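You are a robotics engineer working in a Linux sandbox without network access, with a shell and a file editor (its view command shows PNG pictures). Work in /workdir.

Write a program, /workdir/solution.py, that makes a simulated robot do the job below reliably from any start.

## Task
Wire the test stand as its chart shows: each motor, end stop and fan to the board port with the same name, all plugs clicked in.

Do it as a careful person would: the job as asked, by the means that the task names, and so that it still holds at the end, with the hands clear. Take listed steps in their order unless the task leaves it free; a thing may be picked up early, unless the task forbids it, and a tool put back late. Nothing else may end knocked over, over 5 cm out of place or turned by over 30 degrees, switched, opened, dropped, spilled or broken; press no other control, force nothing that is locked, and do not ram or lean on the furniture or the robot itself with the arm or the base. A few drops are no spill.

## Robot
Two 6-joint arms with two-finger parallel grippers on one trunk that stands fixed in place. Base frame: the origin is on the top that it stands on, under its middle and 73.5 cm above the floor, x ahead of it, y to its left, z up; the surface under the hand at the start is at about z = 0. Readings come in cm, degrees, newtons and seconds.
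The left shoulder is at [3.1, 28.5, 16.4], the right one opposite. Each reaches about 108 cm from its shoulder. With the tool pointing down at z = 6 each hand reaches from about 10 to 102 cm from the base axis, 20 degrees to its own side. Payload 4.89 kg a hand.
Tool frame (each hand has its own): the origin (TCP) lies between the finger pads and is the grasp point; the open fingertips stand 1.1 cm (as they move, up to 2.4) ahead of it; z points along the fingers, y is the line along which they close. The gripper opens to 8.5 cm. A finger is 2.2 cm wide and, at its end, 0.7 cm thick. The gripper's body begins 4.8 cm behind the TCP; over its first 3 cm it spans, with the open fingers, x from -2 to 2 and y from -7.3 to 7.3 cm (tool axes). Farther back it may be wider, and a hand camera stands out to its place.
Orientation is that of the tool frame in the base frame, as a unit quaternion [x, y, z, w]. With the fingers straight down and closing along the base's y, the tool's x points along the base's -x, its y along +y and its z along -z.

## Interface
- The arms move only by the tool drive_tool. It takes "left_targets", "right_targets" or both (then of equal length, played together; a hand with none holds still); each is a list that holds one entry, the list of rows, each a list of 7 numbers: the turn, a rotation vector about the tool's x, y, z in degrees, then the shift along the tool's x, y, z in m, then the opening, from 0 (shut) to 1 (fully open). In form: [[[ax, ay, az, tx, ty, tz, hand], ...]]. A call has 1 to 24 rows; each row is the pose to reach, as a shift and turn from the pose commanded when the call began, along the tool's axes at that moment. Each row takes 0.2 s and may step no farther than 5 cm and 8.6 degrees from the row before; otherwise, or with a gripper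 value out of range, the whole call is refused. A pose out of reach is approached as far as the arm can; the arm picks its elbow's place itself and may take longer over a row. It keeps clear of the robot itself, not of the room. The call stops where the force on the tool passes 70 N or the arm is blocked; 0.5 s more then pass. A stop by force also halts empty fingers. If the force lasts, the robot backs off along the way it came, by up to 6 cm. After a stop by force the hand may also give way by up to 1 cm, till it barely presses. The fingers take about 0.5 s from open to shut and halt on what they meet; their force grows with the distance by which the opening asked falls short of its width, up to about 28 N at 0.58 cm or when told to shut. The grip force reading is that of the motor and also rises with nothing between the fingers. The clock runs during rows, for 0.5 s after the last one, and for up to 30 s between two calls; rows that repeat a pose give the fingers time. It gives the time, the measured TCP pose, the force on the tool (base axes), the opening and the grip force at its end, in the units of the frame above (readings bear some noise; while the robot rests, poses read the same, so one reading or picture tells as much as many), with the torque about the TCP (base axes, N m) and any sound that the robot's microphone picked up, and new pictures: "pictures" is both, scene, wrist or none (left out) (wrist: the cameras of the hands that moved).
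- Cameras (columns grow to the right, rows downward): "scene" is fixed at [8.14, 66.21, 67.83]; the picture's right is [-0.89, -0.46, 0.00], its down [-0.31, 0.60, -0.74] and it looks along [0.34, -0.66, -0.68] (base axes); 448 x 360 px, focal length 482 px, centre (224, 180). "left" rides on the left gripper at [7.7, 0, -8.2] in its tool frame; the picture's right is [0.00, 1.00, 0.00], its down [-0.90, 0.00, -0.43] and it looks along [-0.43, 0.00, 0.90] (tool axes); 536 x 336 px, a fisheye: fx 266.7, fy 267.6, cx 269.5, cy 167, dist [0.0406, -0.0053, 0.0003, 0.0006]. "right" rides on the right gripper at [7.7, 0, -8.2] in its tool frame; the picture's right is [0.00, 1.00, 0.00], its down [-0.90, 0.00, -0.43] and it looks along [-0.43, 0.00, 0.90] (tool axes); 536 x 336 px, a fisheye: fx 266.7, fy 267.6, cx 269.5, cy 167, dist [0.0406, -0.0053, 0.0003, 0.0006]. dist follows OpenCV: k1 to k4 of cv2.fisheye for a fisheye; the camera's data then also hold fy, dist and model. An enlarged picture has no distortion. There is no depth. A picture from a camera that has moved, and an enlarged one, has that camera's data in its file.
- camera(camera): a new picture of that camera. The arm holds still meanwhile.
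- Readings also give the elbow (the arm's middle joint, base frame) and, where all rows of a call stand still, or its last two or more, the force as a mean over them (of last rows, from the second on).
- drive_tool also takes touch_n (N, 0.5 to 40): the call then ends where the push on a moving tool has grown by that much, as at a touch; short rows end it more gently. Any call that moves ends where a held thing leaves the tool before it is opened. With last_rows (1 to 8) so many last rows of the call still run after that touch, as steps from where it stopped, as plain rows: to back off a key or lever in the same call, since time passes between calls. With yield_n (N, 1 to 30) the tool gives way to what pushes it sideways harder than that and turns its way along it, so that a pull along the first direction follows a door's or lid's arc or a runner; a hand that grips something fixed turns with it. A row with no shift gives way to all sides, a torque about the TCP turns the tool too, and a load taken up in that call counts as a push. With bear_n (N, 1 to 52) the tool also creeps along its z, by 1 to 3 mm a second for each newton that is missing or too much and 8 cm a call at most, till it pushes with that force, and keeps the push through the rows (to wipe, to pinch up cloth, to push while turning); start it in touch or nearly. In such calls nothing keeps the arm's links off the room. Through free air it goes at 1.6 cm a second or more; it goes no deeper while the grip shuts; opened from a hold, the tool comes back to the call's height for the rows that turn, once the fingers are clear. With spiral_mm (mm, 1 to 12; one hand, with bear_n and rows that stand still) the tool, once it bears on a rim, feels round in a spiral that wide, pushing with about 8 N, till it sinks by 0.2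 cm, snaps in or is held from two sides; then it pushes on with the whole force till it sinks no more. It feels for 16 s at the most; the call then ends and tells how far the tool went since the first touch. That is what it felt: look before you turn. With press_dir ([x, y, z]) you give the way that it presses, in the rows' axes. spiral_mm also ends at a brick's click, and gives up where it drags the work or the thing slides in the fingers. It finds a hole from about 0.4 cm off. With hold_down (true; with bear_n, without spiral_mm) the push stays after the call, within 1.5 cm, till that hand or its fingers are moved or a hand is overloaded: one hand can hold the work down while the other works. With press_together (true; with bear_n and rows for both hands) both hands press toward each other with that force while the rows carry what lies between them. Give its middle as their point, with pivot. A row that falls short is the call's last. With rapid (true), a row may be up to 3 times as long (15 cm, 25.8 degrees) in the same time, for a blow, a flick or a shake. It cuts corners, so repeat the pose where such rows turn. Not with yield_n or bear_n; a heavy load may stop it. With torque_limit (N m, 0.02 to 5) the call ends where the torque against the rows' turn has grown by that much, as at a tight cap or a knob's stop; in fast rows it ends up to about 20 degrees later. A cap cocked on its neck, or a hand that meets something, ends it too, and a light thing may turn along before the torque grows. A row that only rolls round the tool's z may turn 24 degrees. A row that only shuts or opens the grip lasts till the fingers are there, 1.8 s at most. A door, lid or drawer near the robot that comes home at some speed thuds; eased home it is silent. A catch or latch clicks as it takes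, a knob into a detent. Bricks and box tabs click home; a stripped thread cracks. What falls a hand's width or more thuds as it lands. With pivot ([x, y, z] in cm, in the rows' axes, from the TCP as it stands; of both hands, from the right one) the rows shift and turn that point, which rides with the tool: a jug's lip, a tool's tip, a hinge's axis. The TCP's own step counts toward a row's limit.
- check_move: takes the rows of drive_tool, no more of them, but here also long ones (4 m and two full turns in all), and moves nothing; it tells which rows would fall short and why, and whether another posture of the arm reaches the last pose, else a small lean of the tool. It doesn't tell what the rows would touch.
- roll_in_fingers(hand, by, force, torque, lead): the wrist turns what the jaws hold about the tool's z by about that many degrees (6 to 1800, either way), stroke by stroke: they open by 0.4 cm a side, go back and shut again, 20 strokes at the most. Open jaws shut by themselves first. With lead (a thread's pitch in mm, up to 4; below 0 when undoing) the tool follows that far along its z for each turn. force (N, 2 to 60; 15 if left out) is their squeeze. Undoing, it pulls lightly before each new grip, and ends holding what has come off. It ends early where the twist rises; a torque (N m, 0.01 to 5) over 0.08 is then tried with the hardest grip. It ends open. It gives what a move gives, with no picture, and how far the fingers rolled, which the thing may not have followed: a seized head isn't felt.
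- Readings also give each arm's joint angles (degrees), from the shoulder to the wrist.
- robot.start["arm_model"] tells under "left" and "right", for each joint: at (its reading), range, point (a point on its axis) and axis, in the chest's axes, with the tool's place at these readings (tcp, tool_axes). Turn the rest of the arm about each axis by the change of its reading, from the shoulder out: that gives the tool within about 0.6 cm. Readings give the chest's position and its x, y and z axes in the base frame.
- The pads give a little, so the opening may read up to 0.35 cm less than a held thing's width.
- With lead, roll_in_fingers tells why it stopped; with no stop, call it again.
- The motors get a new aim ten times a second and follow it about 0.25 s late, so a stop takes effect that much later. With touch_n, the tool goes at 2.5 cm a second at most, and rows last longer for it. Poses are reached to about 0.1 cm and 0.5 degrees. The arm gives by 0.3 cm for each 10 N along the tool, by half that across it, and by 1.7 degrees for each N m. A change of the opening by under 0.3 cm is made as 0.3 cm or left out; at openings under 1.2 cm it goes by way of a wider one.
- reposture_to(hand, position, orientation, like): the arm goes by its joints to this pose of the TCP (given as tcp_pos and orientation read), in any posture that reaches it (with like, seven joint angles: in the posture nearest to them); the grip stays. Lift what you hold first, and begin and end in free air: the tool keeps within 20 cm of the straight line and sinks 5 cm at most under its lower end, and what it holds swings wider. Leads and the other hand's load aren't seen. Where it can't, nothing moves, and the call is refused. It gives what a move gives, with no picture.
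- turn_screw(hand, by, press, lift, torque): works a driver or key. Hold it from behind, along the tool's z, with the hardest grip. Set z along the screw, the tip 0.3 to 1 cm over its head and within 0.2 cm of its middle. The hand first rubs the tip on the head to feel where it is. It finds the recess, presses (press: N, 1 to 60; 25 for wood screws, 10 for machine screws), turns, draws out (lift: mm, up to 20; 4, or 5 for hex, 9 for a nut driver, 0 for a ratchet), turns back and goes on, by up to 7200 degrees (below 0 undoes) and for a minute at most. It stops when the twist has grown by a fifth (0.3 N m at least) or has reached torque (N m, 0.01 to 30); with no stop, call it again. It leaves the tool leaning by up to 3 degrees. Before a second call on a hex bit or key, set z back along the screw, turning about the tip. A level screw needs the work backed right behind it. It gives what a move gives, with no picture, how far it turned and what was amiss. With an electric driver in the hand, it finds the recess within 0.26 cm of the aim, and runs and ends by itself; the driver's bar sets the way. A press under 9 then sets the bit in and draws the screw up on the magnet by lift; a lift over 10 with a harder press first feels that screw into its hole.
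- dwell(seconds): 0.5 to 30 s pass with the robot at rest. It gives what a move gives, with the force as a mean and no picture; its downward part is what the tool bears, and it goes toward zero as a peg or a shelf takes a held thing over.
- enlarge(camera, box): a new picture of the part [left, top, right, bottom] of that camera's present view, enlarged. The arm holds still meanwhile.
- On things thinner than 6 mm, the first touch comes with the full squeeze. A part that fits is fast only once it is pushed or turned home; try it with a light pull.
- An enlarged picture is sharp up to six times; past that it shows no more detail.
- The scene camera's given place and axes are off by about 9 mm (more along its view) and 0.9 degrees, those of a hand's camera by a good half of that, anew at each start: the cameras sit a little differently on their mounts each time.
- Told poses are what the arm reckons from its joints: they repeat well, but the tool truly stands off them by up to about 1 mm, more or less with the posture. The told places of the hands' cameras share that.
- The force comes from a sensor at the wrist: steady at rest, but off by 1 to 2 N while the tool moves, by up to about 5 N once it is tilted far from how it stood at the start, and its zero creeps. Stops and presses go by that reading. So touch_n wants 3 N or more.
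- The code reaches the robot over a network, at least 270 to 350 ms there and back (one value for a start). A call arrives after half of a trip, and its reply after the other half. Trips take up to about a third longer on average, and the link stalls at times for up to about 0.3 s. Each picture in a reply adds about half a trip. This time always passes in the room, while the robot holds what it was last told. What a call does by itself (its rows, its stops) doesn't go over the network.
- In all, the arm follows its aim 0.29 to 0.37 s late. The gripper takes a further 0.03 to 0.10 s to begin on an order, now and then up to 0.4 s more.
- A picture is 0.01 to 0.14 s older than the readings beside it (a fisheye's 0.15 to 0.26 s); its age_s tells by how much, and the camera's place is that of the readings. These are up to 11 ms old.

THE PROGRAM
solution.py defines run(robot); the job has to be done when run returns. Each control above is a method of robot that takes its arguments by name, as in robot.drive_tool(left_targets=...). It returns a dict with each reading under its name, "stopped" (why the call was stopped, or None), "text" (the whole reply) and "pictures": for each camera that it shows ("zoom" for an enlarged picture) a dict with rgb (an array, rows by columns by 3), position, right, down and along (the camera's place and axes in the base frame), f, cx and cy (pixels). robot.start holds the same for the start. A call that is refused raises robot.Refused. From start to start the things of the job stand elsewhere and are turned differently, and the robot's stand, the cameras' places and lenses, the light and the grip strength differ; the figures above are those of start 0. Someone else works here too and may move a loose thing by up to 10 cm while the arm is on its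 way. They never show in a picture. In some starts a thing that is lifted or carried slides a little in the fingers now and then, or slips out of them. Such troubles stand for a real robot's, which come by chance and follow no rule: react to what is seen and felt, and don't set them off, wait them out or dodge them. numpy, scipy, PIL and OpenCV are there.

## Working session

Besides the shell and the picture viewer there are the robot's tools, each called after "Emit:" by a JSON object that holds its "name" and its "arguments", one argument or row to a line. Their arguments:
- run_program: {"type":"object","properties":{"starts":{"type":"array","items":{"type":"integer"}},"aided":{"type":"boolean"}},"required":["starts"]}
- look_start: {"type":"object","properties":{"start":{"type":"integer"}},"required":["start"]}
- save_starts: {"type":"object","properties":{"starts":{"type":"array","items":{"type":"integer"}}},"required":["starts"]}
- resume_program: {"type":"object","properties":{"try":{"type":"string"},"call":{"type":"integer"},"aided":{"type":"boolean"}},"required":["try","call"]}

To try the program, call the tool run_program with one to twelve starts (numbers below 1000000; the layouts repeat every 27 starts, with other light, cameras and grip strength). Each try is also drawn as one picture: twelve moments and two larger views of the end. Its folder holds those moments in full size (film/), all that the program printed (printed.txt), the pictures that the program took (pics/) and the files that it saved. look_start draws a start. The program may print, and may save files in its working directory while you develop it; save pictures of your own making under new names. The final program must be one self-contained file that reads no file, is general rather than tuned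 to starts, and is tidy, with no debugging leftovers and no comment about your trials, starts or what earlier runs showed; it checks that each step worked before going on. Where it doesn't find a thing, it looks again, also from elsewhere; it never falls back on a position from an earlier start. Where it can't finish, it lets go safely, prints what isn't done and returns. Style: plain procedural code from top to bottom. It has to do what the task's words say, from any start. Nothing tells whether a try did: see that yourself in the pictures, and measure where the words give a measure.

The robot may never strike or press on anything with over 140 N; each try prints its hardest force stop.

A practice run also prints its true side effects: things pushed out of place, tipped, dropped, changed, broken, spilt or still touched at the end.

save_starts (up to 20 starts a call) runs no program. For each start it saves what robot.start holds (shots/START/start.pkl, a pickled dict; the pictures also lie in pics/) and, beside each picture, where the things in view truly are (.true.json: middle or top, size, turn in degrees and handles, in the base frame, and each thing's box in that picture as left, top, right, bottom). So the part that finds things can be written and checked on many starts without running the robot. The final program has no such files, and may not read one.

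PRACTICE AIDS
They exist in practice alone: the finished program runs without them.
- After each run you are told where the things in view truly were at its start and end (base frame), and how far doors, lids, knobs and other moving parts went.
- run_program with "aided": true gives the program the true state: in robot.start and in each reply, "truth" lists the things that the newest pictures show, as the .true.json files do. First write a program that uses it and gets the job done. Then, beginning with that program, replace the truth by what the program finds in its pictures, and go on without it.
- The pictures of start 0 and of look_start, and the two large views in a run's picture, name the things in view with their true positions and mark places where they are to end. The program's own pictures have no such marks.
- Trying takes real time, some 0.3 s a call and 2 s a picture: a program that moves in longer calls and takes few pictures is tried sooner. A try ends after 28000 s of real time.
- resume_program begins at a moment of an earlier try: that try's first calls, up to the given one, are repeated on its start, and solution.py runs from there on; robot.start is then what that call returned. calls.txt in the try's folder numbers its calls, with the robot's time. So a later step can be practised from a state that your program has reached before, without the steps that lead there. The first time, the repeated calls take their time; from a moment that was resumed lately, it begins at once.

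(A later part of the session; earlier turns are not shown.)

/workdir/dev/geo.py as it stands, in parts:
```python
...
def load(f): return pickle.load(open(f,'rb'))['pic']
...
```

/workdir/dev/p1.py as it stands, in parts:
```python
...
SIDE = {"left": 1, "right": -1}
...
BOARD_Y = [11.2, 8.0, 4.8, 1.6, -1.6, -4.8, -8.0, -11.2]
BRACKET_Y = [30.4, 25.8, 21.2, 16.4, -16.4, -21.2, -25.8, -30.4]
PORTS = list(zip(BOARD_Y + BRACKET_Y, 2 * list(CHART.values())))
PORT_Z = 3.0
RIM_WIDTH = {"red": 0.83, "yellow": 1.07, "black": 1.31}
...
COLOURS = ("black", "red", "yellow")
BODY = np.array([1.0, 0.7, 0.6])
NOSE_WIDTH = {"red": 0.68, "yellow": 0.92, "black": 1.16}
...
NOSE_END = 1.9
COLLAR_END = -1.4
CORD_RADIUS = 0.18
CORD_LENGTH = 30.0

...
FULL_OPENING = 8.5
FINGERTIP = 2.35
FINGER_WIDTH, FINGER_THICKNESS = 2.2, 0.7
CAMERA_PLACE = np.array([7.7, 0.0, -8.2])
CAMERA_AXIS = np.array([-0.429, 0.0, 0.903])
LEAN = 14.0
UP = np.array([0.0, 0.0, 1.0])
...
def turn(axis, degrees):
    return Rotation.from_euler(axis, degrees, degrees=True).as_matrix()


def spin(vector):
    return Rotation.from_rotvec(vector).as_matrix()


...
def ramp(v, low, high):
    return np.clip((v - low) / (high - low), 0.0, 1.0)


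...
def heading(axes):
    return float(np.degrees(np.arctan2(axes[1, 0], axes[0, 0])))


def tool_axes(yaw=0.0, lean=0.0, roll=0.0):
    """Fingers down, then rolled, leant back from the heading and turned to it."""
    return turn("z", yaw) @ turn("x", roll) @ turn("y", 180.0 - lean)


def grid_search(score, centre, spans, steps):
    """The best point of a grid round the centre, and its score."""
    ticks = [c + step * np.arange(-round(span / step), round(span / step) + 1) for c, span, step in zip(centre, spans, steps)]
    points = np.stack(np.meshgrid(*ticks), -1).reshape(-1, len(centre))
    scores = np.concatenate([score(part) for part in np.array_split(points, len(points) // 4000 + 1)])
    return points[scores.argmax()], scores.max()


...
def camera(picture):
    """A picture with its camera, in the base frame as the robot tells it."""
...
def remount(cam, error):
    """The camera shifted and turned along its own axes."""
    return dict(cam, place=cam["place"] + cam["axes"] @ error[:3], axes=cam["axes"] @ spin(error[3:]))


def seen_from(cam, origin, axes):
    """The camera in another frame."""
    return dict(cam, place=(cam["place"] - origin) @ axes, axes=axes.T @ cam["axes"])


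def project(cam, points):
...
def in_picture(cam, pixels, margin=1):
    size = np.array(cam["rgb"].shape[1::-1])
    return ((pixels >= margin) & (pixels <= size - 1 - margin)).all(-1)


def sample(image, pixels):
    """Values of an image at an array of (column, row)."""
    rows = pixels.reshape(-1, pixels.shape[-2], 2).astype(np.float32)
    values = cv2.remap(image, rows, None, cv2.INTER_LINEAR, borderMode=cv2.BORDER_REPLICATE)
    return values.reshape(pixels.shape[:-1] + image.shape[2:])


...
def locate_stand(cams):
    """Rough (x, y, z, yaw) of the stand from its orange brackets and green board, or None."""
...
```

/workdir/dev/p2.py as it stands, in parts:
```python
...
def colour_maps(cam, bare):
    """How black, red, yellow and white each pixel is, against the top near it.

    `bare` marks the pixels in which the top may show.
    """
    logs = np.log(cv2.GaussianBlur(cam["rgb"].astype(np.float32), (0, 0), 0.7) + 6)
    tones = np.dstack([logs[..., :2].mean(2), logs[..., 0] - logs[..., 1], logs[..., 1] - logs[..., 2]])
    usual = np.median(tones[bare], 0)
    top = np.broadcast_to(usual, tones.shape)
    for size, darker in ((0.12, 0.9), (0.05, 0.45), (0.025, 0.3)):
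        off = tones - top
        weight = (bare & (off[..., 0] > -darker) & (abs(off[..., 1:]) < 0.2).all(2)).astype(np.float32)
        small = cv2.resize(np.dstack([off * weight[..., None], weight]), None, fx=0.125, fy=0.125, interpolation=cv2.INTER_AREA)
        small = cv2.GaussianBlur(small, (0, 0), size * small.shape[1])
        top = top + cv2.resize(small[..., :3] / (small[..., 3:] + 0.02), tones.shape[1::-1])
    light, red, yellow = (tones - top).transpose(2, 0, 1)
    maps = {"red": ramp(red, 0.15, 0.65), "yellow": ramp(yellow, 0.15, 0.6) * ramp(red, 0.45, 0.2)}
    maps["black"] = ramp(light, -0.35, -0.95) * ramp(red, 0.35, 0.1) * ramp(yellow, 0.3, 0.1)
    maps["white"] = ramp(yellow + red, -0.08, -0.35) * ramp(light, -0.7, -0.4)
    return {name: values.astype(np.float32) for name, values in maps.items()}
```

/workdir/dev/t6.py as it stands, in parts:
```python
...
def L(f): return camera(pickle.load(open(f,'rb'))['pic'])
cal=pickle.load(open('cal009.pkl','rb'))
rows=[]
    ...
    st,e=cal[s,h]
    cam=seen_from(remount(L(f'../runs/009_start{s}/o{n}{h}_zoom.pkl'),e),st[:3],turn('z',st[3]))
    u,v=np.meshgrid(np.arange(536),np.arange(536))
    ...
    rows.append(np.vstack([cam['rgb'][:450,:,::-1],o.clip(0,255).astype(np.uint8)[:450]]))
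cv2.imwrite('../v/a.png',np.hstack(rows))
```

View /workdir/v/a.png

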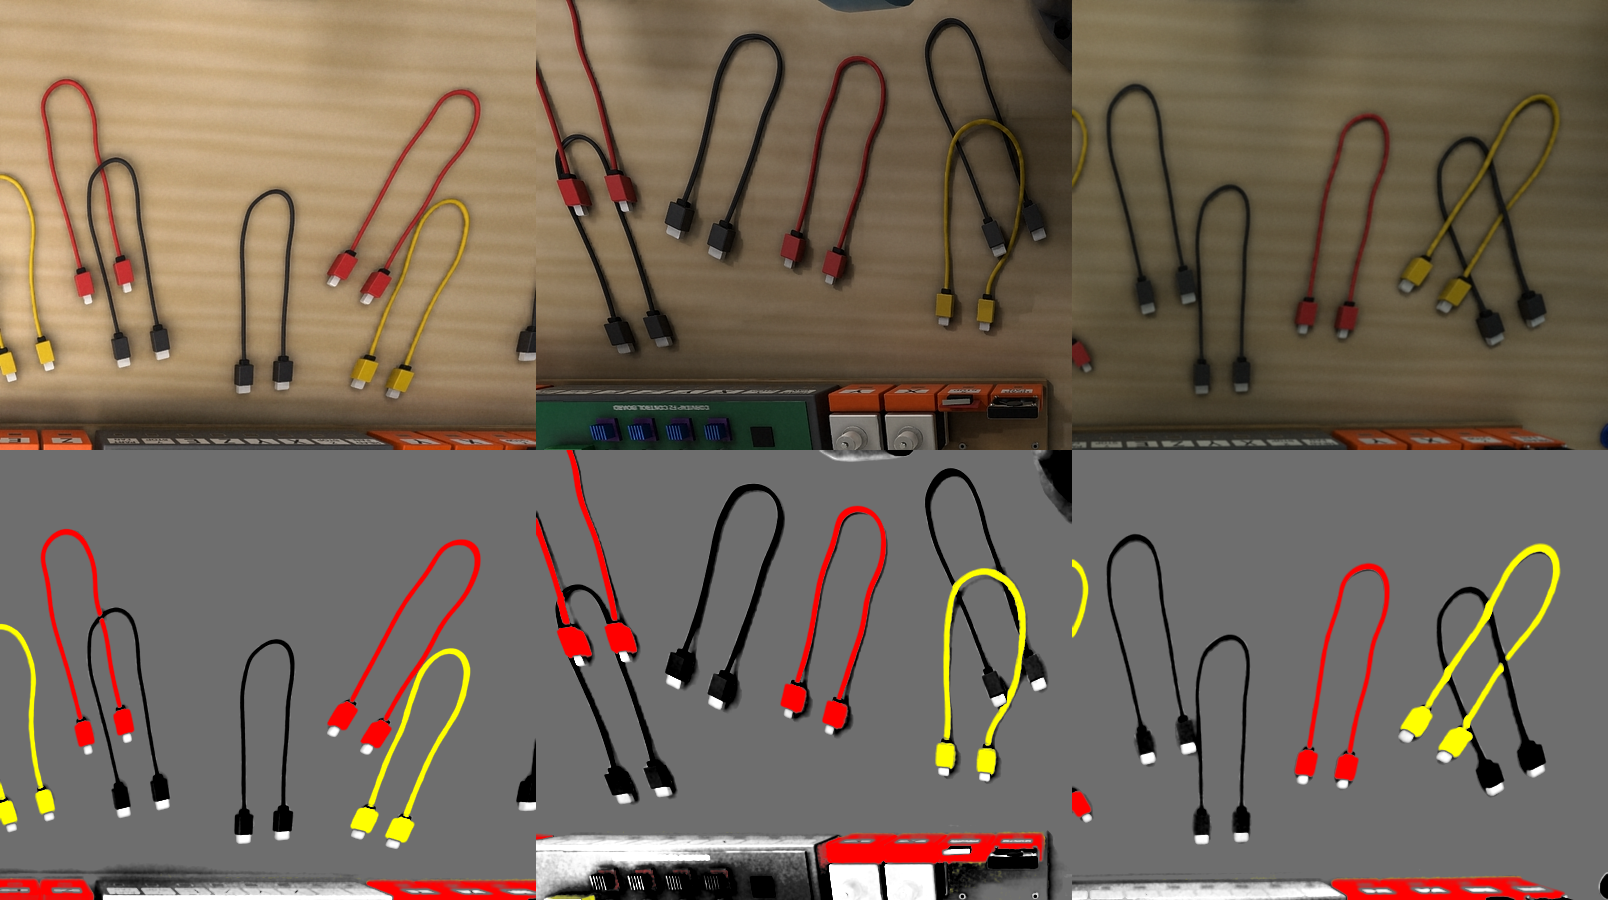

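```bash
cd /workdir/dev && cat > t7.py <<'E'
import pickle,sys,time
exec(open('p1.py').read()+open('p2.py').read().replace('return {name: values.astype','global DBG; DBG=(light,red,yellow)\n    return {name: values.astype'))
def L(f): return camera(pickle.load(open(f,'rb'))['pic'])
cal=pickle.load(open('cal009.pkl','rb'))
rows=[]
for s,h,n,(x,y) in [(17,'left','a',(10,170)),(2,'right','b',(40,220)),(5,'right','b',(40,220)),(11,'left','a',(100,200)),(23,'left','a',(100,200)),(7,'right','b',(100,200))]:
    st,e=cal[s,h]
    cam=seen_from(remount(L(f'../runs/009_start{s}/o{n}{h}_zoom.pkl'),e),st[:3],turn('z',st[3]))
    u,v=np.meshgrid(np.arange(536),np.arange(536))
    d=np.dstack([(u-cam['centre'][0])/cam['focal'][0],(v-cam['centre'][1])/cam['focal'][1],np.ones_like(u)])@cam['axes'].T
    P=cam['place']-d*(cam['place'][2]/d[...,2:])
    bare=(P[...,0]<-1)&(abs(P[...,1])<42)
    m=colour_maps(cam,bare)
    l,r,yl=DBG
    g=lambda a:np.dstack([(a.clip(0,1)*255).astype(np.uint8)]*3)
    ims=[cam['rgb'][:,:,::-1],g(l/2+.9),g((r+yl)+.7)]
    rows.append(np.vstack([cv2.resize(i[y:y+200,x:x+180],None,fx=1.5,fy=1.5) for i in ims]))
cv2.imwrite('../v/a.png',np.hstack(rows))
E
python3 t7.py
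```

```text
(no output)
```

View /workdir/v/a.png

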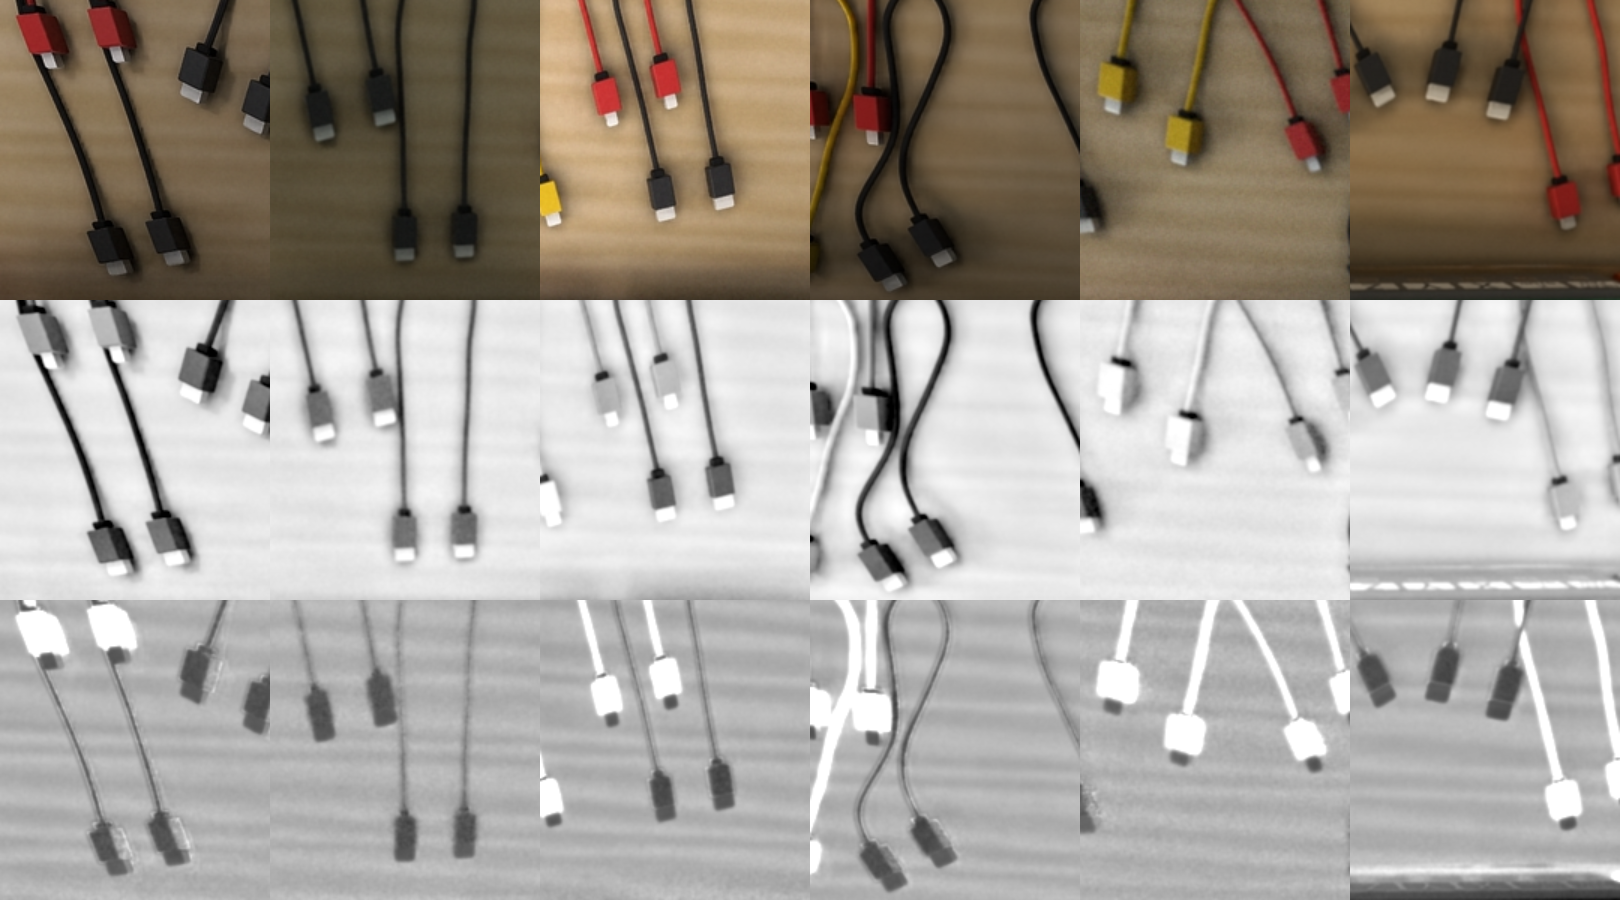

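```bash
cd /workdir/dev && cat > p2.py <<'E'


# ---------------------------------------------------------------- the top and what lies on it

def colour_maps(rgb, bare):
    """How black, red, yellow, white and unlike the top each pixel is; `bare` marks where the top may show."""
    logs = np.log(cv2.GaussianBlur(rgb.astype(np.float32), (0, 0), 0.7) + 6)
    tones = np.dstack([logs[..., :2].mean(2), logs[..., 0] - logs[..., 1], logs[..., 1] - logs[..., 2]])
    top = np.median(tones[bare], 0)
    for size, darker in ((8, 0.9), (3.5, 0.45), (1.6, 0.3)):
        off = tones - top
        weight = (bare & (off[..., 0] > -darker) & (abs(off[..., 1:]) < 0.2).all(2)).astype(np.float32)
        small = cv2.resize(np.dstack([off * weight[..., None], weight]), None, fx=0.125, fy=0.125, interpolation=cv2.INTER_AREA)
        small = cv2.GaussianBlur(small, (0, 0), size)
        top = top + cv2.resize(small[..., :3] / (small[..., 3:] + 0.02), tones.shape[1::-1])
    light, red, yellow = (tones - top).transpose(2, 0, 1)
    maps = {"red": ramp(red, 0.15, 0.75),
            "yellow": ramp(yellow, 0.15, 0.7) * ramp(red, 0.45, 0.2),
            "black": ramp(light + 0.5 * np.minimum(red + yellow, 0), -0.45, -1.1) * ramp(light, -0.15, -0.4)
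            * ramp(red, 0.35, 0.1) * ramp(yellow, 0.3, 0.1),
            "white": ramp(yellow + red, -0.08, -0.35) * ramp(light, -0.55, -0.2)}
    maps["thing"] = np.max(list(maps.values()), 0)
    return maps


def overhead(cams, low, high, pixel):
    """Pictures from one place, joined into a view straight down on the top between two corners."""
    place = cams[0]["place"]
    xs, ys = (np.arange(a, b, pixel) for a, b in zip(low, high))
    ground = np.stack(np.meshgrid(xs, ys, [0.0], indexing="ij"), -1)[:, :, 0]
    rgb, shown = np.zeros(ground.shape, np.float32), np.zeros(ground.shape[:2], bool)
    for cam in cams:
        pixels = project(cam, ground)
        part = in_picture(cam, pixels) & ~shown
        rgb[part] = sample(cv2.GaussianBlur(cam["rgb"].astype(np.float32), (0, 0), 0.5), pixels)[part]
        shown |= part
    maps = colour_maps(rgb, shown & (ground[..., 0] < -1))
    maps = {name: cv2.GaussianBlur((m * shown).astype(np.float32), (0, 0), 0.07 / pixel) for name, m in maps.items()}
    return {"rgb": rgb, "place": place, "axes": np.array([[0, 1, 0], [1, 0, 0], [0, 0, -1.0]]), "dist": None,
            "focal": place[2] / pixel, "centre": (place[1::-1] - [ys[0], xs[0]]) / pixel,
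            "maps": dict(maps, unseen=1 - shown.astype(np.float32)), "ground": ground, "pixel": pixel}


def shows(view, name, points):
    return sample(view["maps"][name], project(view, points))


def lattice(xs, ys, zs):
    """Points indexed by height first."""
    return np.array([[[x, y, z] for x in xs for y in ys] for z in zs], float)


def placed(poses, points):
    """Points of a plug that lies flat at each (x, y, yaw)."""
    poses = np.atleast_2d(poses)
    origins = np.c_[poses[:, :2], np.full(len(poses), BODY[2])]
    turned = np.einsum("nij,...j->n...i", turn("z", poses[:, 2:]), points)
    return turned + origins.reshape(-1, *[1] * (points.ndim - 1), 3)


def plug_score(view, colour, poses):
    """How well a plug fits at each (x, y, yaw); about 1 at best."""
    half, length, tall = NOSE_WIDTH[colour] / 2, np.linspace(-0.8, 0.8, 5), (-0.45, 0.45)
    terms = ((colour, 0.40, lattice(length, (-0.55, 0, 0.55), tall)),
             (colour, 0.10, lattice((-0.88, 0.88), (-0.45, 0, 0.45), tall)),
             (colour, -0.30, lattice(length, (-0.87, 0.87), tall)),
             (colour, -0.08, lattice((-1.2,), (-0.6, 0.6), tall)),
             (colour, -0.10, lattice((1.15,), (-0.2, 0, 0.2), (0.3, 0.55))),
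             ("black", 0.10, lattice((-1.22,), (-0.25, 0, 0.25), (0.2,))),
             ("white", 0.40, lattice((1.25, 1.5, 1.75), (0.12 - half, 0, half - 0.12), (0.25,))),
             ("white", -0.10, lattice((1.3, 1.7), (-half - 0.17, half + 0.17), (-0.2, 0.25))),
             ("white", -0.10, lattice((0.8, 2.1), (-0.2, 0, 0.2), (-0.2, 0.4))))
    return sum(weight * shows(view, name, placed(poses, points)).min(1).mean(1) for name, weight, points in terms)


def fit_plug(view, colour, pose, reach):
    def score(poses):
        return plug_score(view, colour, poses)

    pose, _ = grid_search(score, pose, [reach, reach, 20], [0.1, 0.1, 5])
    return grid_search(score, pose, [0.09, 0.09, 6], [0.03, 0.03, 1.5])


def find_plugs(view, colour):
    """Poses of the loose plugs of a colour."""
    every = max(int(0.25 / view["pixel"]), 1)
    spots = view["ground"][::every, ::every] + BODY[2] * UP
    body, nose = (sample(cv2.GaussianBlur(view["maps"][name], (0, 0), size / view["pixel"]), project(view, spots))
                  for name, size in ((colour, 0.4), ("white", 0.2)))
    spots = spots[(body > 0.5) & (ndimage.maximum_filter(nose, 17) > 0.2) & (spots[..., 0] < -0.9)]
    poses = np.array([[*spot[:2], yaw] for spot in spots for yaw in range(-180, 180, 15)]).reshape(-1, 3)
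    scores = plug_score(view, colour, poses) if len(poses) else np.zeros(0)
    plugs = []
    while len(poses) and scores.max() > 0.35:
        pose, quality = fit_plug(view, colour, poses[scores.argmax()], 0.3)
        if quality > 0.45 and all(np.linalg.norm(pose[:2] - other[:2]) > 1.0 for other in plugs):
            plugs.append(pose)
        scores[np.linalg.norm(poses[:, :2] - poses[scores.argmax(), :2], axis=1) < 0.9] = 0
    return plugs


def cord_start(view, pose, height=BODY[2]):
    """Where a plug's cord appears to begin on the top, and the plug's heading there."""
    ends = placed(pose, np.array([[COLLAR_END, 0, height - BODY[2]], [0, 0, height - BODY[2]]]))[0] - view["place"]
    start, middle = view["place"] + ends * (CORD_RADIUS - view["place"][2]) / ends[:, 2:]
    return np.array([*start[:2], np.arctan2(*(middle - start)[1::-1])])


def trace_cord(view, colour, start, ends):
    """Follows a cord for its length. Gives (cost, path) to each of the ends, and last to anywhere."""
    step, bends = 0.5, np.radians([0, -5, 5, -10, 10, -16, 16, -24, 24])
    maps = view["maps"]
    credit = np.max([maps[colour], 0.6 * maps["unseen"]] + [0.65 * maps[c] for c in COLOURS + ("white",)], 0)
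    paths = np.array([[[*start[:2], CORD_RADIUS]]] * len(bends))
    angles, costs = start[2] + np.pi + bends, bends ** 2
    best = [(np.inf, None)] * (len(ends) + 1)
    for count in range(1, int((CORD_LENGTH + 4) / step)):
        parent = np.repeat(np.arange(len(paths)), len(bends))
        angles = (angles[:, None] + bends).ravel()
        points = paths[parent, -1] + step * np.c_[np.cos(angles), np.sin(angles), 0 * angles]
        costs = (costs[:, None] + 2.5 * bends ** 2).ravel() + 1 - sample(credit, project(view, points)) * (points[:, 0] < 0.5)
        order = np.argsort(costs)
        cells = np.round(np.c_[points[order, :2] / 0.2, angles[order] / 0.12]) @ [1e8, 1e4, 1]
        keep = order[np.sort(np.unique(cells, return_index=True)[1])[:900]]
        paths, angles, costs = np.concatenate([paths[parent[keep]], points[keep, None]], 1), angles[keep], costs[keep]
        misfit = 0.4 * (count * step - CORD_LENGTH) ** 2
        for k, end in enumerate(ends):
            total = costs + misfit + 6 * ((paths[:, -1, :2] - end[:2]) ** 2).sum(1) + 12 * (1 - np.cos(angles - end[2]))
            if total.min() < best[k][0]:
                best[k] = (total.min(), paths[total.argmin()])
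        if count == int(CORD_LENGTH / step):
            best[-1] = (costs[0], paths[0])
    return best
E
cat > t6.py <<'E'
import pickle,sys,time
exec(open('p1.py').read()+open('p2.py').read())
np.set_printoptions(suppress=True,precision=2,linewidth=170)
def L(f): return camera(pickle.load(open(f,'rb'))['pic'])
cal=pickle.load(open('cal009.pkl','rb'))
rows=[]
for s,h in eval(sys.argv[1]):
    st,e=cal[s,h]
    cams=[seen_from(remount(L(f'../runs/009_start{s}/o{n}{h}_zoom.pkl'),e),st[:3],turn('z',st[3])) for n in 'ab']
    t=time.time()
    y=cams[0]['place'][1]
    view=overhead(cams,(-38,y-34),(2,y+34),0.08)
    im=view['rgb'][:,:,::-1].astype(np.uint8).copy()
    out=[]
    for c in COLOURS:
        P=find_plugs(view,c)
        ends=[cord_start(view,p) for p in P]
        for i,p in enumerate(P):
            q=plug_score(view,c,p[None])[0]
            tr=trace_cord(view,c,ends[i],ends)
            cs=np.array([x[0] for x in tr]); j=cs[:-1].argmin()
            out.append(f'{c[0]} q{q:.2f} c{cs[j]:.0f}/{np.sort(cs[:-1])[1] if len(cs)>2 else 0:.0f}/{cs[-1]:.0f} L{len(tr[j][1])/2-.5}')
            cv2.polylines(im,[project(view,placed(p,np.array([[-1,-.7,.6],[1,-.7,.6],[1.9,0,.3],[1,.7,.6],[-1,.7,.6]]))[0]).round().astype(np.int32)],True,(0,255,0))
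            if cs[j]<30: cv2.polylines(im,[project(view,tr[j][1]).round().astype(np.int32)],False,(255,255,0))
    print(s,h,round(time.time()-t,1),' | '.join(out))
    rows.append(im[:,:850])
cv2.imwrite('../v/a.png',np.vstack([np.hstack(rows[i:i+2]) for i in range(0,len(rows),2)]))
E
python3 t6.py "[(5,'right'),(17,'left'),(2,'right'),(11,'left')]"
```

```text
5 right 1.7 b q0.87 c13/43/10 L32.0 | b q0.88 c8/39/6 L32.0 | b q0.85 c13/38/10 L32.0 | b q0.87 c9/38/7 L32.0 | b q0.85 c9/39/7 L32.0 | b q0.88 c9/34/6 L32.0 | r q0.82 c9/32/6 L32.0 | r q0.85 c9/34/6 L32.0 | r q0.77 c318/332/2 L3.0 | r q0.60 c303/315/2 L4.5 | y q0.79 c6/37/3 L31.5 | y q0.78 c6/34/4 L31.5 | y q0.61 c273/5377/6 L6.5
17 left 1.3 b q0.73 c5/20/3 L32.0 | b q0.69 c9/40/7 L31.5 | b q0.73 c9/41/7 L31.5 | b q0.61 c5/35/3 L32.0 | b q0.47 c15/56/9 L33.5 | r q0.77 c7/41/4 L32.5 | r q0.78 c7/34/4 L32.5 | y q0.82 c5/34/2 L32.0 | y q0.81 c5/36/2 L32.0
2 right 1.8 b q0.85 c12/39/10 L31.5 | b q0.79 c14/28/11 L32.0 | b q0.82 c8/39/6 L32.0 | b q0.81 c8/39/6 L32.0 | b q0.81 c14/54/11 L32.0 | b q0.74 c12/28/10 L31.5 | r q0.75 c11/36/7 L32.5 | r q0.81 c8/31/6 L32.0 | r q0.77 c11/37/7 L32.5 | r q0.79 c8/39/6 L32.0 | y q0.74 c6/16/5 L31.5 | y q0.64 c276/313/1 L5.0 | y q0.57 c315/315/2 L3.5 | y q0.56 c6/37/5 L31.5
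11 left 1.3 b q0.83 c6/35/4 L32.0 | b q0.83 c9/38/6 L32.0 | b q0.78 c5/578/3 L29.5 | b q0.80 c9/37/6 L32.0 | b q0.79 c6/36/4 L32.0 | r q0.80 c7/38/4 L32.5 | r q0.80 c7/33/4 L32.5 | y q0.77 c5/34/3 L32.0 | y q0.79 c5/38/3 L32.0
```

View /workdir/v/a.png

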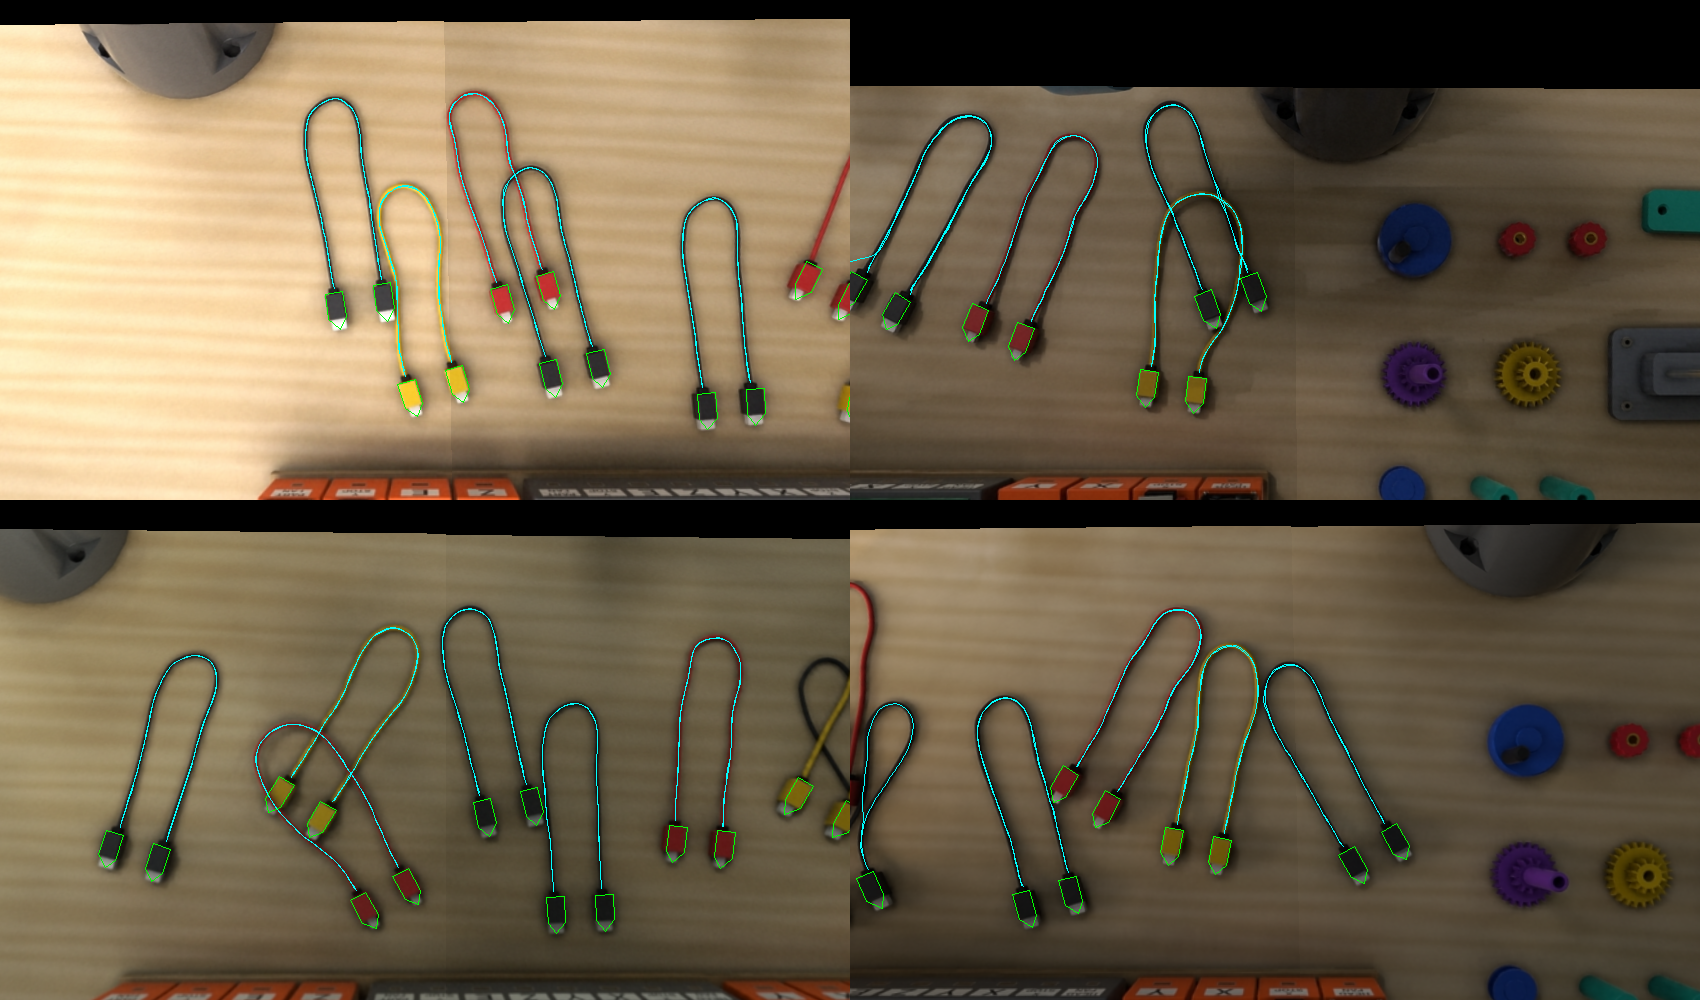

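```bash
cd /workdir/dev && sed -i 's/^CORD_LENGTH = 30.0/CORD_LENGTH = 32.0/' p1.py && python3 - <<'E'
s=open('p2.py').read()
a=s.index('    rgb, shown = np.zeros'); b=s.index('def shows')
s=s[:a]+'''    maps, unseen = {}, np.ones(ground.shape[:2], bool)
    for cam in cams:
        pixels = project(cam, ground)
        shown = in_picture(cam, pixels)
        rgb = sample(cv2.GaussianBlur(cam["rgb"].astype(np.float32), (0, 0), 0.5), pixels)
        for name, values in colour_maps(rgb, shown & (ground[..., 0] < -1)).items():
            maps[name] = np.where(shown & unseen, values, maps.get(name, 0))
        unseen &= ~shown
    maps = {name: cv2.GaussianBlur(values.astype(np.float32), (0, 0), 0.07 / pixel)
            for name, values in dict(maps, unseen=unseen).items()}
    return {"maps": maps, "ground": ground, "pixel": pixel, "place": place, "dist": None,
            "axes": np.array([[0, 1, 0], [1, 0, 0], [0, 0, -1.0]]),
            "focal": place[2] / pixel, "centre": (place[1::-1] - [ys[0], xs[0]]) / pixel}


'''+s[b:]
s+='''

def find_leads(view, plugged):
    """The leads in view: colour, path of the cord and two ends.

    An end is a loose plug's pose, the y of the port that it is in, or None where it is hidden.
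    """
    leads = []
    for colour in COLOURS:
        ports = [y for y, kind in PORTS if kind == colour and y in plugged]
        loose = [pose for pose in find_plugs(view, colour)
                 if all(abs(pose[0] + 1.5) > 1.5 or abs(pose[1] - cord_start(view, (-1, y, 0), PORT_Z)[1]) > 1.0 for y in ports)]
        ends = ports + loose
        starts = [cord_start(view, (-BODY[0], y, 0), PORT_Z) for y in ports] + [cord_start(view, pose) for pose in loose]
        traces = [trace_cord(view, colour, start, starts) for start in starts]
        free, pairs = set(range(len(ends))), []
        for i, j in itertools.permutations(free, 2):
            mates = [ends[k] in ports and MATE[ends[k]] in plugged for k in (i, j) if k < len(ports)]
            if j < len(ports) and i < len(ports):
                pairs += [(-1, i, j)] if MATE[ends[i]] == ends[j] else []
            elif not any(mates):
                pairs.append((traces[i][j][0], i, j))
        for cost, i, j in sorted(pairs):
            if cost < 30 and {i, j} <= free:
                free -= {i, j}
                leads.append({"colour": colour, "ends": (ends[i], ends[j]), "path": traces[i][j][1], "cost": traces[i][j][0]})
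        leads += [{"colour": colour, "ends": (ends[i], None), "path": traces[i][-1][1], "cost": traces[i][-1][0]} for i in free]
    return leads
'''
open('p2.py','w').write(s)
s=open('p1.py').read()
s=s.replace('PORT_Z = 3.0','MATE = dict(zip(BOARD_Y + BRACKET_Y, BRACKET_Y + BOARD_Y))\nPORT_Z = 3.0')
open('p1.py','w').write(s)
E
cat > p4.py <<'E'


# ---------------------------------------------------------------- the hands

def new_hand(robot, name):
    hand = {"robot": robot, "name": name, "side": SIDE[name], "reading": robot.start,
            "origin": np.zeros(3), "axes": np.eye(3), "mount": np.zeros(6), "opening": FULL_OPENING}
    hand["aim"] = tool_pose(hand)
    return hand


def read(hand, name):
    return hand["reading"][f"{hand['name']}_{name}"]


def tool_pose(hand):
    """Place and axes of the tool in the stand's frame."""
    axes = Rotation.from_quat(read(hand, "orientation")).as_matrix()
    return (read(hand, "tcp_pos") - hand["origin"]) @ hand["axes"], hand["axes"].T @ axes


def force(hand):
    return read(hand, "ft_force") @ hand["axes"]


def set_frame(hand, stand):
    hand["origin"], hand["axes"] = stand[:3], turn("z", stand[3])
    hand["aim"] = tool_pose(hand)


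def move(hand, *stops, opening=None, pace=4.5, **options):
    """Drives the tool through (place, axes) stops, `pace` cm to a row. False if it was stopped or fell short."""
    hand["opening"] = hand["opening"] if opening is None else opening
    poses = [hand["aim"]]
    for place, axes in stops:
        start, start_axes = poses[-1]
        swing = Rotation.from_matrix(start_axes.T @ axes).as_rotvec()
        count = int(max(np.linalg.norm(place - start) / pace, np.degrees(np.linalg.norm(swing)) / min(8, 3 * pace))) + 1
        poses += [(start + t * (place - start), start_axes @ spin(t * swing)) for t in np.arange(1, count + 1) / count]
    poses = poses[1:] + poses[-1:]
    while poses:
        start, start_axes = hand["aim"]
        swings = Rotation.from_matrix([start_axes.T @ axes for _, axes in poses[:24]]).as_rotvec(degrees=True)
        count = int(np.argmax(np.r_[np.linalg.norm(swings, axis=1) > 90, True]))
        rows = [[*swing, *((place - start) @ start_axes / 100), hand["opening"] / FULL_OPENING]
                for swing, (place, _) in zip(swings[:count], poses)]
        hand["reading"] = hand["robot"].drive_tool(**{hand["name"] + "_targets": [np.array(rows).tolist()]}, **options)
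        hand["aim"], poses = poses[count - 1], poses[count:]
        short = np.linalg.norm(tool_pose(hand)[0] - hand["aim"][0]) - np.linalg.norm(force(hand)) / 15
        if hand["reading"]["stopped"] or short > (3.0 if poses else 0.6):
            hand["aim"] = tool_pose(hand)
            return False
    return True


def shift(hand, step, **options):
    place, axes = hand["aim"]
    return move(hand, (place + step, axes), **options)


def trim(hand, place, axes):
    """Takes out what is left between a pose in free air and the one measured."""
    for _ in range(3):
        now, now_axes = hand["aim"] = tool_pose(hand)
        if np.linalg.norm(now - place) < 0.035 and abs(now_axes - axes).max() < 0.008:
            break
        move(hand, (place, axes), pace=1.0)
    hand["aim"] = place, axes


def viewpoint(point, distance, axes):
    """The tool's pose from which its camera looks at a point."""
    return point - axes @ (CAMERA_PLACE + distance * CAMERA_AXIS), axes


def enlarged(hand, column, row, size):
    box = [int(v) for v in (column - size / 2, row - size / 2, column + size / 2, row + size / 2)]
    return camera(hand["robot"].enlarge(camera=hand["name"], box=box)["pictures"]["zoom"])


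def look(hand, column, row, size):
    """An enlarged picture, with the calibrated camera in the stand's frame."""
    return seen_from(remount(enlarged(hand, column, row, size), hand["mount"]), hand["origin"], hand["axes"])


def rise(hand, height):
    place, axes = hand["aim"]
    return np.array([*place[:2], max(place[2], height)]), axes


def park(hand):
    move(hand, rise(hand, 18), (np.array([-10.0, 46 * hand["side"], 36]), tool_axes()), opening=FULL_OPENING)


# ---------------------------------------------------------------- getting to know the stand

def find_stand(hands):
    """Rough pose of the stand in the base frame, or None."""
    for x, y, lean in ((37, 20, -10), (33, 24, 0), (42, 16, -5)):
        cams = []
        for hand in hands:
            move(hand, rise(hand, 38), (np.array([x, y * hand["side"], 38.0]), tool_axes(0, lean)))
        for hand in hands:
            cams.append(camera(hand["robot"].camera(camera=hand["name"])["pictures"][hand["name"]]))
        stand = locate_stand(cams)
        if stand is not None:
            return stand
    return None


def measure_stand(hand, stand):
    """Looks at the labels from several sides to learn where the stand and the hand's camera truly are."""
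    side = hand["side"]
    for further in (0, 3, -2):
        cams = []
        for y, yaw, lean, roll in ((14, 0, 30, 0), (8, -40, 22, 0), (16, 0, 2, -24), (23, 40, 22, 0), (14, 10, 12, 20)):
            move(hand, viewpoint(np.array([0, y * side, 4.0]), 24 + further, tool_axes(yaw * side, lean, roll * side)))
            cams.append(enlarged(hand, 269, 130, 200))
        found, mount, agreeing = calibrate(cams, stand)
        if agreeing > 0.8:
            hand["mount"] = mount
            set_frame(hand, found)
            return True
    return False


# ---------------------------------------------------------------- picking up

def survey(hand, plugged, aside=(0.0, 0.0)):
    """A view of this hand's side of the top, and the leads in it."""
    axes = tool_axes(0, -8)
    place = np.array([-17.5 + aside[0], (14 + aside[1]) * hand["side"], 46])
    move(hand, rise(hand, 14), (place - axes @ CAMERA_PLACE, axes), opening=FULL_OPENING)
    cams = [look(hand, column, 108, 216) for column in (174, 364)]
    view = overhead(cams, (-40, place[1] - 38), (2, place[1] + 38), 0.08)
    return view, find_leads(view, plugged)


def look_closely(hand, colour, pose):
    """A close view of a plug and its pose there, or None if it has gone."""
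    axes = tool_axes(np.clip(pose[2], -45, 45), -5)
    move(hand, (np.array([*pose[:2], 25]) - axes @ CAMERA_PLACE, axes))
    view = overhead([look(hand, 269, 76, 130)], pose[:2] - 7, pose[:2] + 7, 0.04)
    pose, quality = fit_plug(view, colour, pose, 0.8)
    return (view, pose) if quality > 0.45 else None


def pinch_pose(point, yaw, lean, clearance):
    """The tool's pose with the fingertips over a point and their lowest corner so far above the top."""
    axes = tool_axes(yaw, lean)
    tip = np.array([*point[:2], clearance + FINGER_WIDTH / 2 * abs(np.sin(np.radians(lean)))])
    return tip - FINGERTIP * axes[:, 2], axes


def pinch(hand, pose, opening):
    """Comes down on a pose and shuts the fingers. Gives the width held, or None if something was in the way."""
    place, axes = pose
    move(hand, (place + 9 * UP, axes), (place + 2.2 * UP, axes), opening=opening, pace=3.5)
    trim(hand, place + 2.2 * UP, axes)
    if not move(hand, pose, touch_n=4) and hand["aim"][0][2] > place[2] + 0.15:
        return None
    move(hand, opening=0)
    return read(hand, "gripper_width")


def let_go(hand):
    move(hand, opening=max(read(hand, "gripper_width"), 0.8) + 1.0)
    shift(hand, np.array([-0.6, 0, 3]), pace=1.0)
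    move(hand, rise(hand, 14))


def take_plug(hand, view, pose):
    """Gives the width held and the plug's pose in the tool's frame."""
    beside = placed(pose, lattice(np.arange(-1.6, 1.0, 0.15), (-1.4, -1.2, -1.0, 1.0, 1.2, 1.4), (-0.4,)))
    clearance = 0.42 if shows(view, "thing", beside).max() > 0.75 else 0.14
    width = pinch(hand, pinch_pose(placed(pose, np.array([-0.35, 0, 0]))[0], pose[2], LEAN, clearance), 2.6)
    place, axes = tool_pose(hand)
    centre = (np.array([*pose[:2], BODY[2]]) - place) @ axes
    return width, (centre * [1, 0, 1], tool_axes(0, LEAN).T)


# ---------------------------------------------------------------- plugging in

def holding(grip, centre, yaw=0.0):
    """The tool's pose that puts the held plug level at a place and heading."""
    axes = turn("z", yaw) @ grip[1].T
    return centre - axes @ grip[0], axes


def plug_in(hand, colour, grip, y):
    place, axes = hand["aim"]
    before = holding(grip, np.array([-NOSE_END - 1.3, y, PORT_Z]))
    above = before[0] + [-1.0, 0, 2.2], before[1]
    move(hand, (np.array([*place[:2], above[0][2]]), axes), above, before, touch_n=8)
    trim(hand, *before)
    keep(look(hand, 269, 235, 120), 'hand', colour=colour, grip=grip, y=y, tool=tool_pose(hand))
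    shift(hand, np.array([1.1, 0, 0]), pace=0.5)
    trim(hand, *hand["aim"])
    for k in range(12):
        shift(hand, np.array([0.25, 0, 0]), pace=0.5)
        place, axes = tool_pose(hand)
        depth = (place + axes @ grip[0])[0] + NOSE_END
        print('   depth', round(depth, 2), force(hand).round(1), hand["reading"]["heard"])
        if hand["reading"]["heard"] or force(hand)[0] < -32:
            break
    keep(look(hand, 269, 235, 120), 'in', colour=colour, grip=grip, y=y, tool=tool_pose(hand))
    shift(hand, np.array([force(hand)[0] / 28, 0, 0]))
    let_go(hand)
    return True


def run(robot):
    hands = [new_hand(robot, name) for name in SIDE]
    stand = find_stand(hands)
    for hand in hands:
        set_frame(hand, stand)
    park(hands[1])
    for hand in hands:
        measure_stand(hand, stand)
        park(hand)
    plugged = set()
    for hand in hands:
        side = hand["side"]
        for colour, ports in (("black", (1.6, 16.4)), ("red", (11.2, 30.4)), ("yellow", (8.0, 25.8)), ("black", (4.8, 21.2))):
            ports = [side * y for y in ports]
            for k in range(2):
                view, leads = survey(hand, plugged)
                if k == 0:
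                    own = [l for l in leads if l["colour"] == colour and all(isinstance(e, np.ndarray) for e in l["ends"])]
                    own = sorted(own, key=lambda l: -side * (l["ends"][0][1] + l["ends"][1][1]))[:2 if abs(ports[0]) < 2 else 1]
                    if not own:
                        break
                    a, b = own[-1]["ends"]
                    if (turn("z", -(a[2] + b[2]) / 2)[:2, :2] @ (a - b)[:2])[1] * side > 0:
                        a, b = b, a
                    pose, y = min(zip((a, b), ports), key=lambda t: abs(t[0][1] - t[1]))
                    if side * (a[1] + b[1]) / 2 > side * ports[1] + 3:
                        pose, y = a, ports[0]
                else:
                    own = [l for l in leads if any(isinstance(e, float) and e == y for e in l["ends"])][0]
                    pose, y = [e for e in own["ends"] if not isinstance(e, float)][0], MATE[y]
                    if pose is None or abs(pose[2]) > 110 or pose[0] > -3.2:
                        print('skip', pose)
                        break
                close = look_closely(hand, colour, pose)
                if close is None:
                    print('gone')
                    break
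                width, grip = take_plug(hand, *close)
                print(hand["name"], colour, y, pose.round(2), close[1].round(2), width, grip[0].round(2), hand["reading"]["clock"])
                if width is None or not 1.3 < width < 1.5:
                    let_go(hand)
                    break
                plug_in(hand, colour, grip, y)
                plugged.add(y)
        survey(hand, plugged)
        park(hand)
E
cat > dbg.py <<'E'


# ================= DEBUG
import pickle, time
np.set_printoptions(suppress=True, precision=2, linewidth=200)
COUNT = [0]
def keep(cam, name, **more):
    COUNT[0] += 1
    pickle.dump(dict(more, cam=cam), open(f'{COUNT[0]:03d}_{name}.pkl', 'wb'))
    cv2.imwrite(f'{COUNT[0]:03d}_{name}.png', cam['rgb'][:, :, ::-1])
def picture_of(cams, view):
    im = np.zeros(view['ground'].shape, np.uint8)
    for cam in cams[::-1]:
        px = project(cam, view['ground']); m = in_picture(cam, px)
        im[m] = sample(cam['rgb'], px)[m]
    return im[:, :, ::-1].copy()
def draw_plug(im, view, p, c=(0, 255, 0)):
    cv2.polylines(im, [project(view, placed(p, np.array([[-1, -.7, .6], [1, -.7, .6], [1.9, 0, .3], [1, .7, .6], [-1, .7, .6]]))[0]).round().astype(np.int32)], True, c)
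_overhead = overhead
def overhead(cams, low, high, pixel):
    view = _overhead(cams, low, high, pixel); view['dbg'] = (cams, low, high, pixel)
    return view
_survey = survey
def survey(hand, plugged, *a, **k):
    view, leads = _survey(hand, plugged, *a, **k)
    COUNT[0] += 1
    im = picture_of(view['dbg'][0], view)
    for l in leads:
        if l['path'] is not None:
            for p in project(view, l['path'])[::2]: cv2.circle(im, tuple(p.round().astype(int)), 1, (255, 255, 0), -1)
        for e in l['ends']:
            if isinstance(e, np.ndarray): draw_plug(im, view, e)
    cv2.imwrite(f'{COUNT[0]:03d}_survey.jpg', im)
    pickle.dump({'args': view['dbg'], 'plugged': set(plugged), 'truth': hand['reading'].get('truth')}, open(f'{COUNT[0]:03d}_survey.pkl', 'wb'))
    print(f'#{COUNT[0]} survey', ' | '.join(f"{l['colour'][0]}{l['cost']:.0f} " + ' '.join(str(e.round(0).astype(int)) if isinstance(e, np.ndarray) else str(e) for e in l['ends']) for l in leads))
    return view, leads
_look_closely = look_closely
def look_closely(hand, colour, pose):
    r = _look_closely(hand, colour, pose)
    if r is not None:
        COUNT[0] += 1
        im = picture_of(r[0]['dbg'][0], r[0]); draw_plug(im, r[0], r[1])
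        cv2.imwrite(f'{COUNT[0]:03d}_close.jpg', im)
        pickle.dump({'args': r[0]['dbg'], 'colour': colour, 'pose': pose}, open(f'{COUNT[0]:03d}_close.pkl', 'wb'))
    return r
_calibrate = calibrate
def calibrate(cams, stand):
    r = _calibrate(cams, stand); print('calibrate', stand, r[0], r[1][:3], np.degrees(r[1][3:]), round(r[2], 2)); return r
_move = move
def move(hand, *a, **k):
    r = _move(hand, *a, **k)
    if not r: print('   stop:', hand['reading']['stopped'], tool_pose(hand)[0], force(hand), read(hand, 'gripper_width'))
    return r
E
cat > build.sh <<'E'
#!/bin/bash
cd /workdir/dev
if [ "$1" = final ]; then cat p1.py p2.py p3.py p4.py > ../solution.py; else cat p1.py p2.py p3.py p4.py dbg.py $1 > ../solution.py; fi
python3 -m py_compile ../solution.py && wc -l ../solution.py
E
chmod +x build.sh; touch p3.py; ./build.sh
```

```text
723 ../solution.py
```

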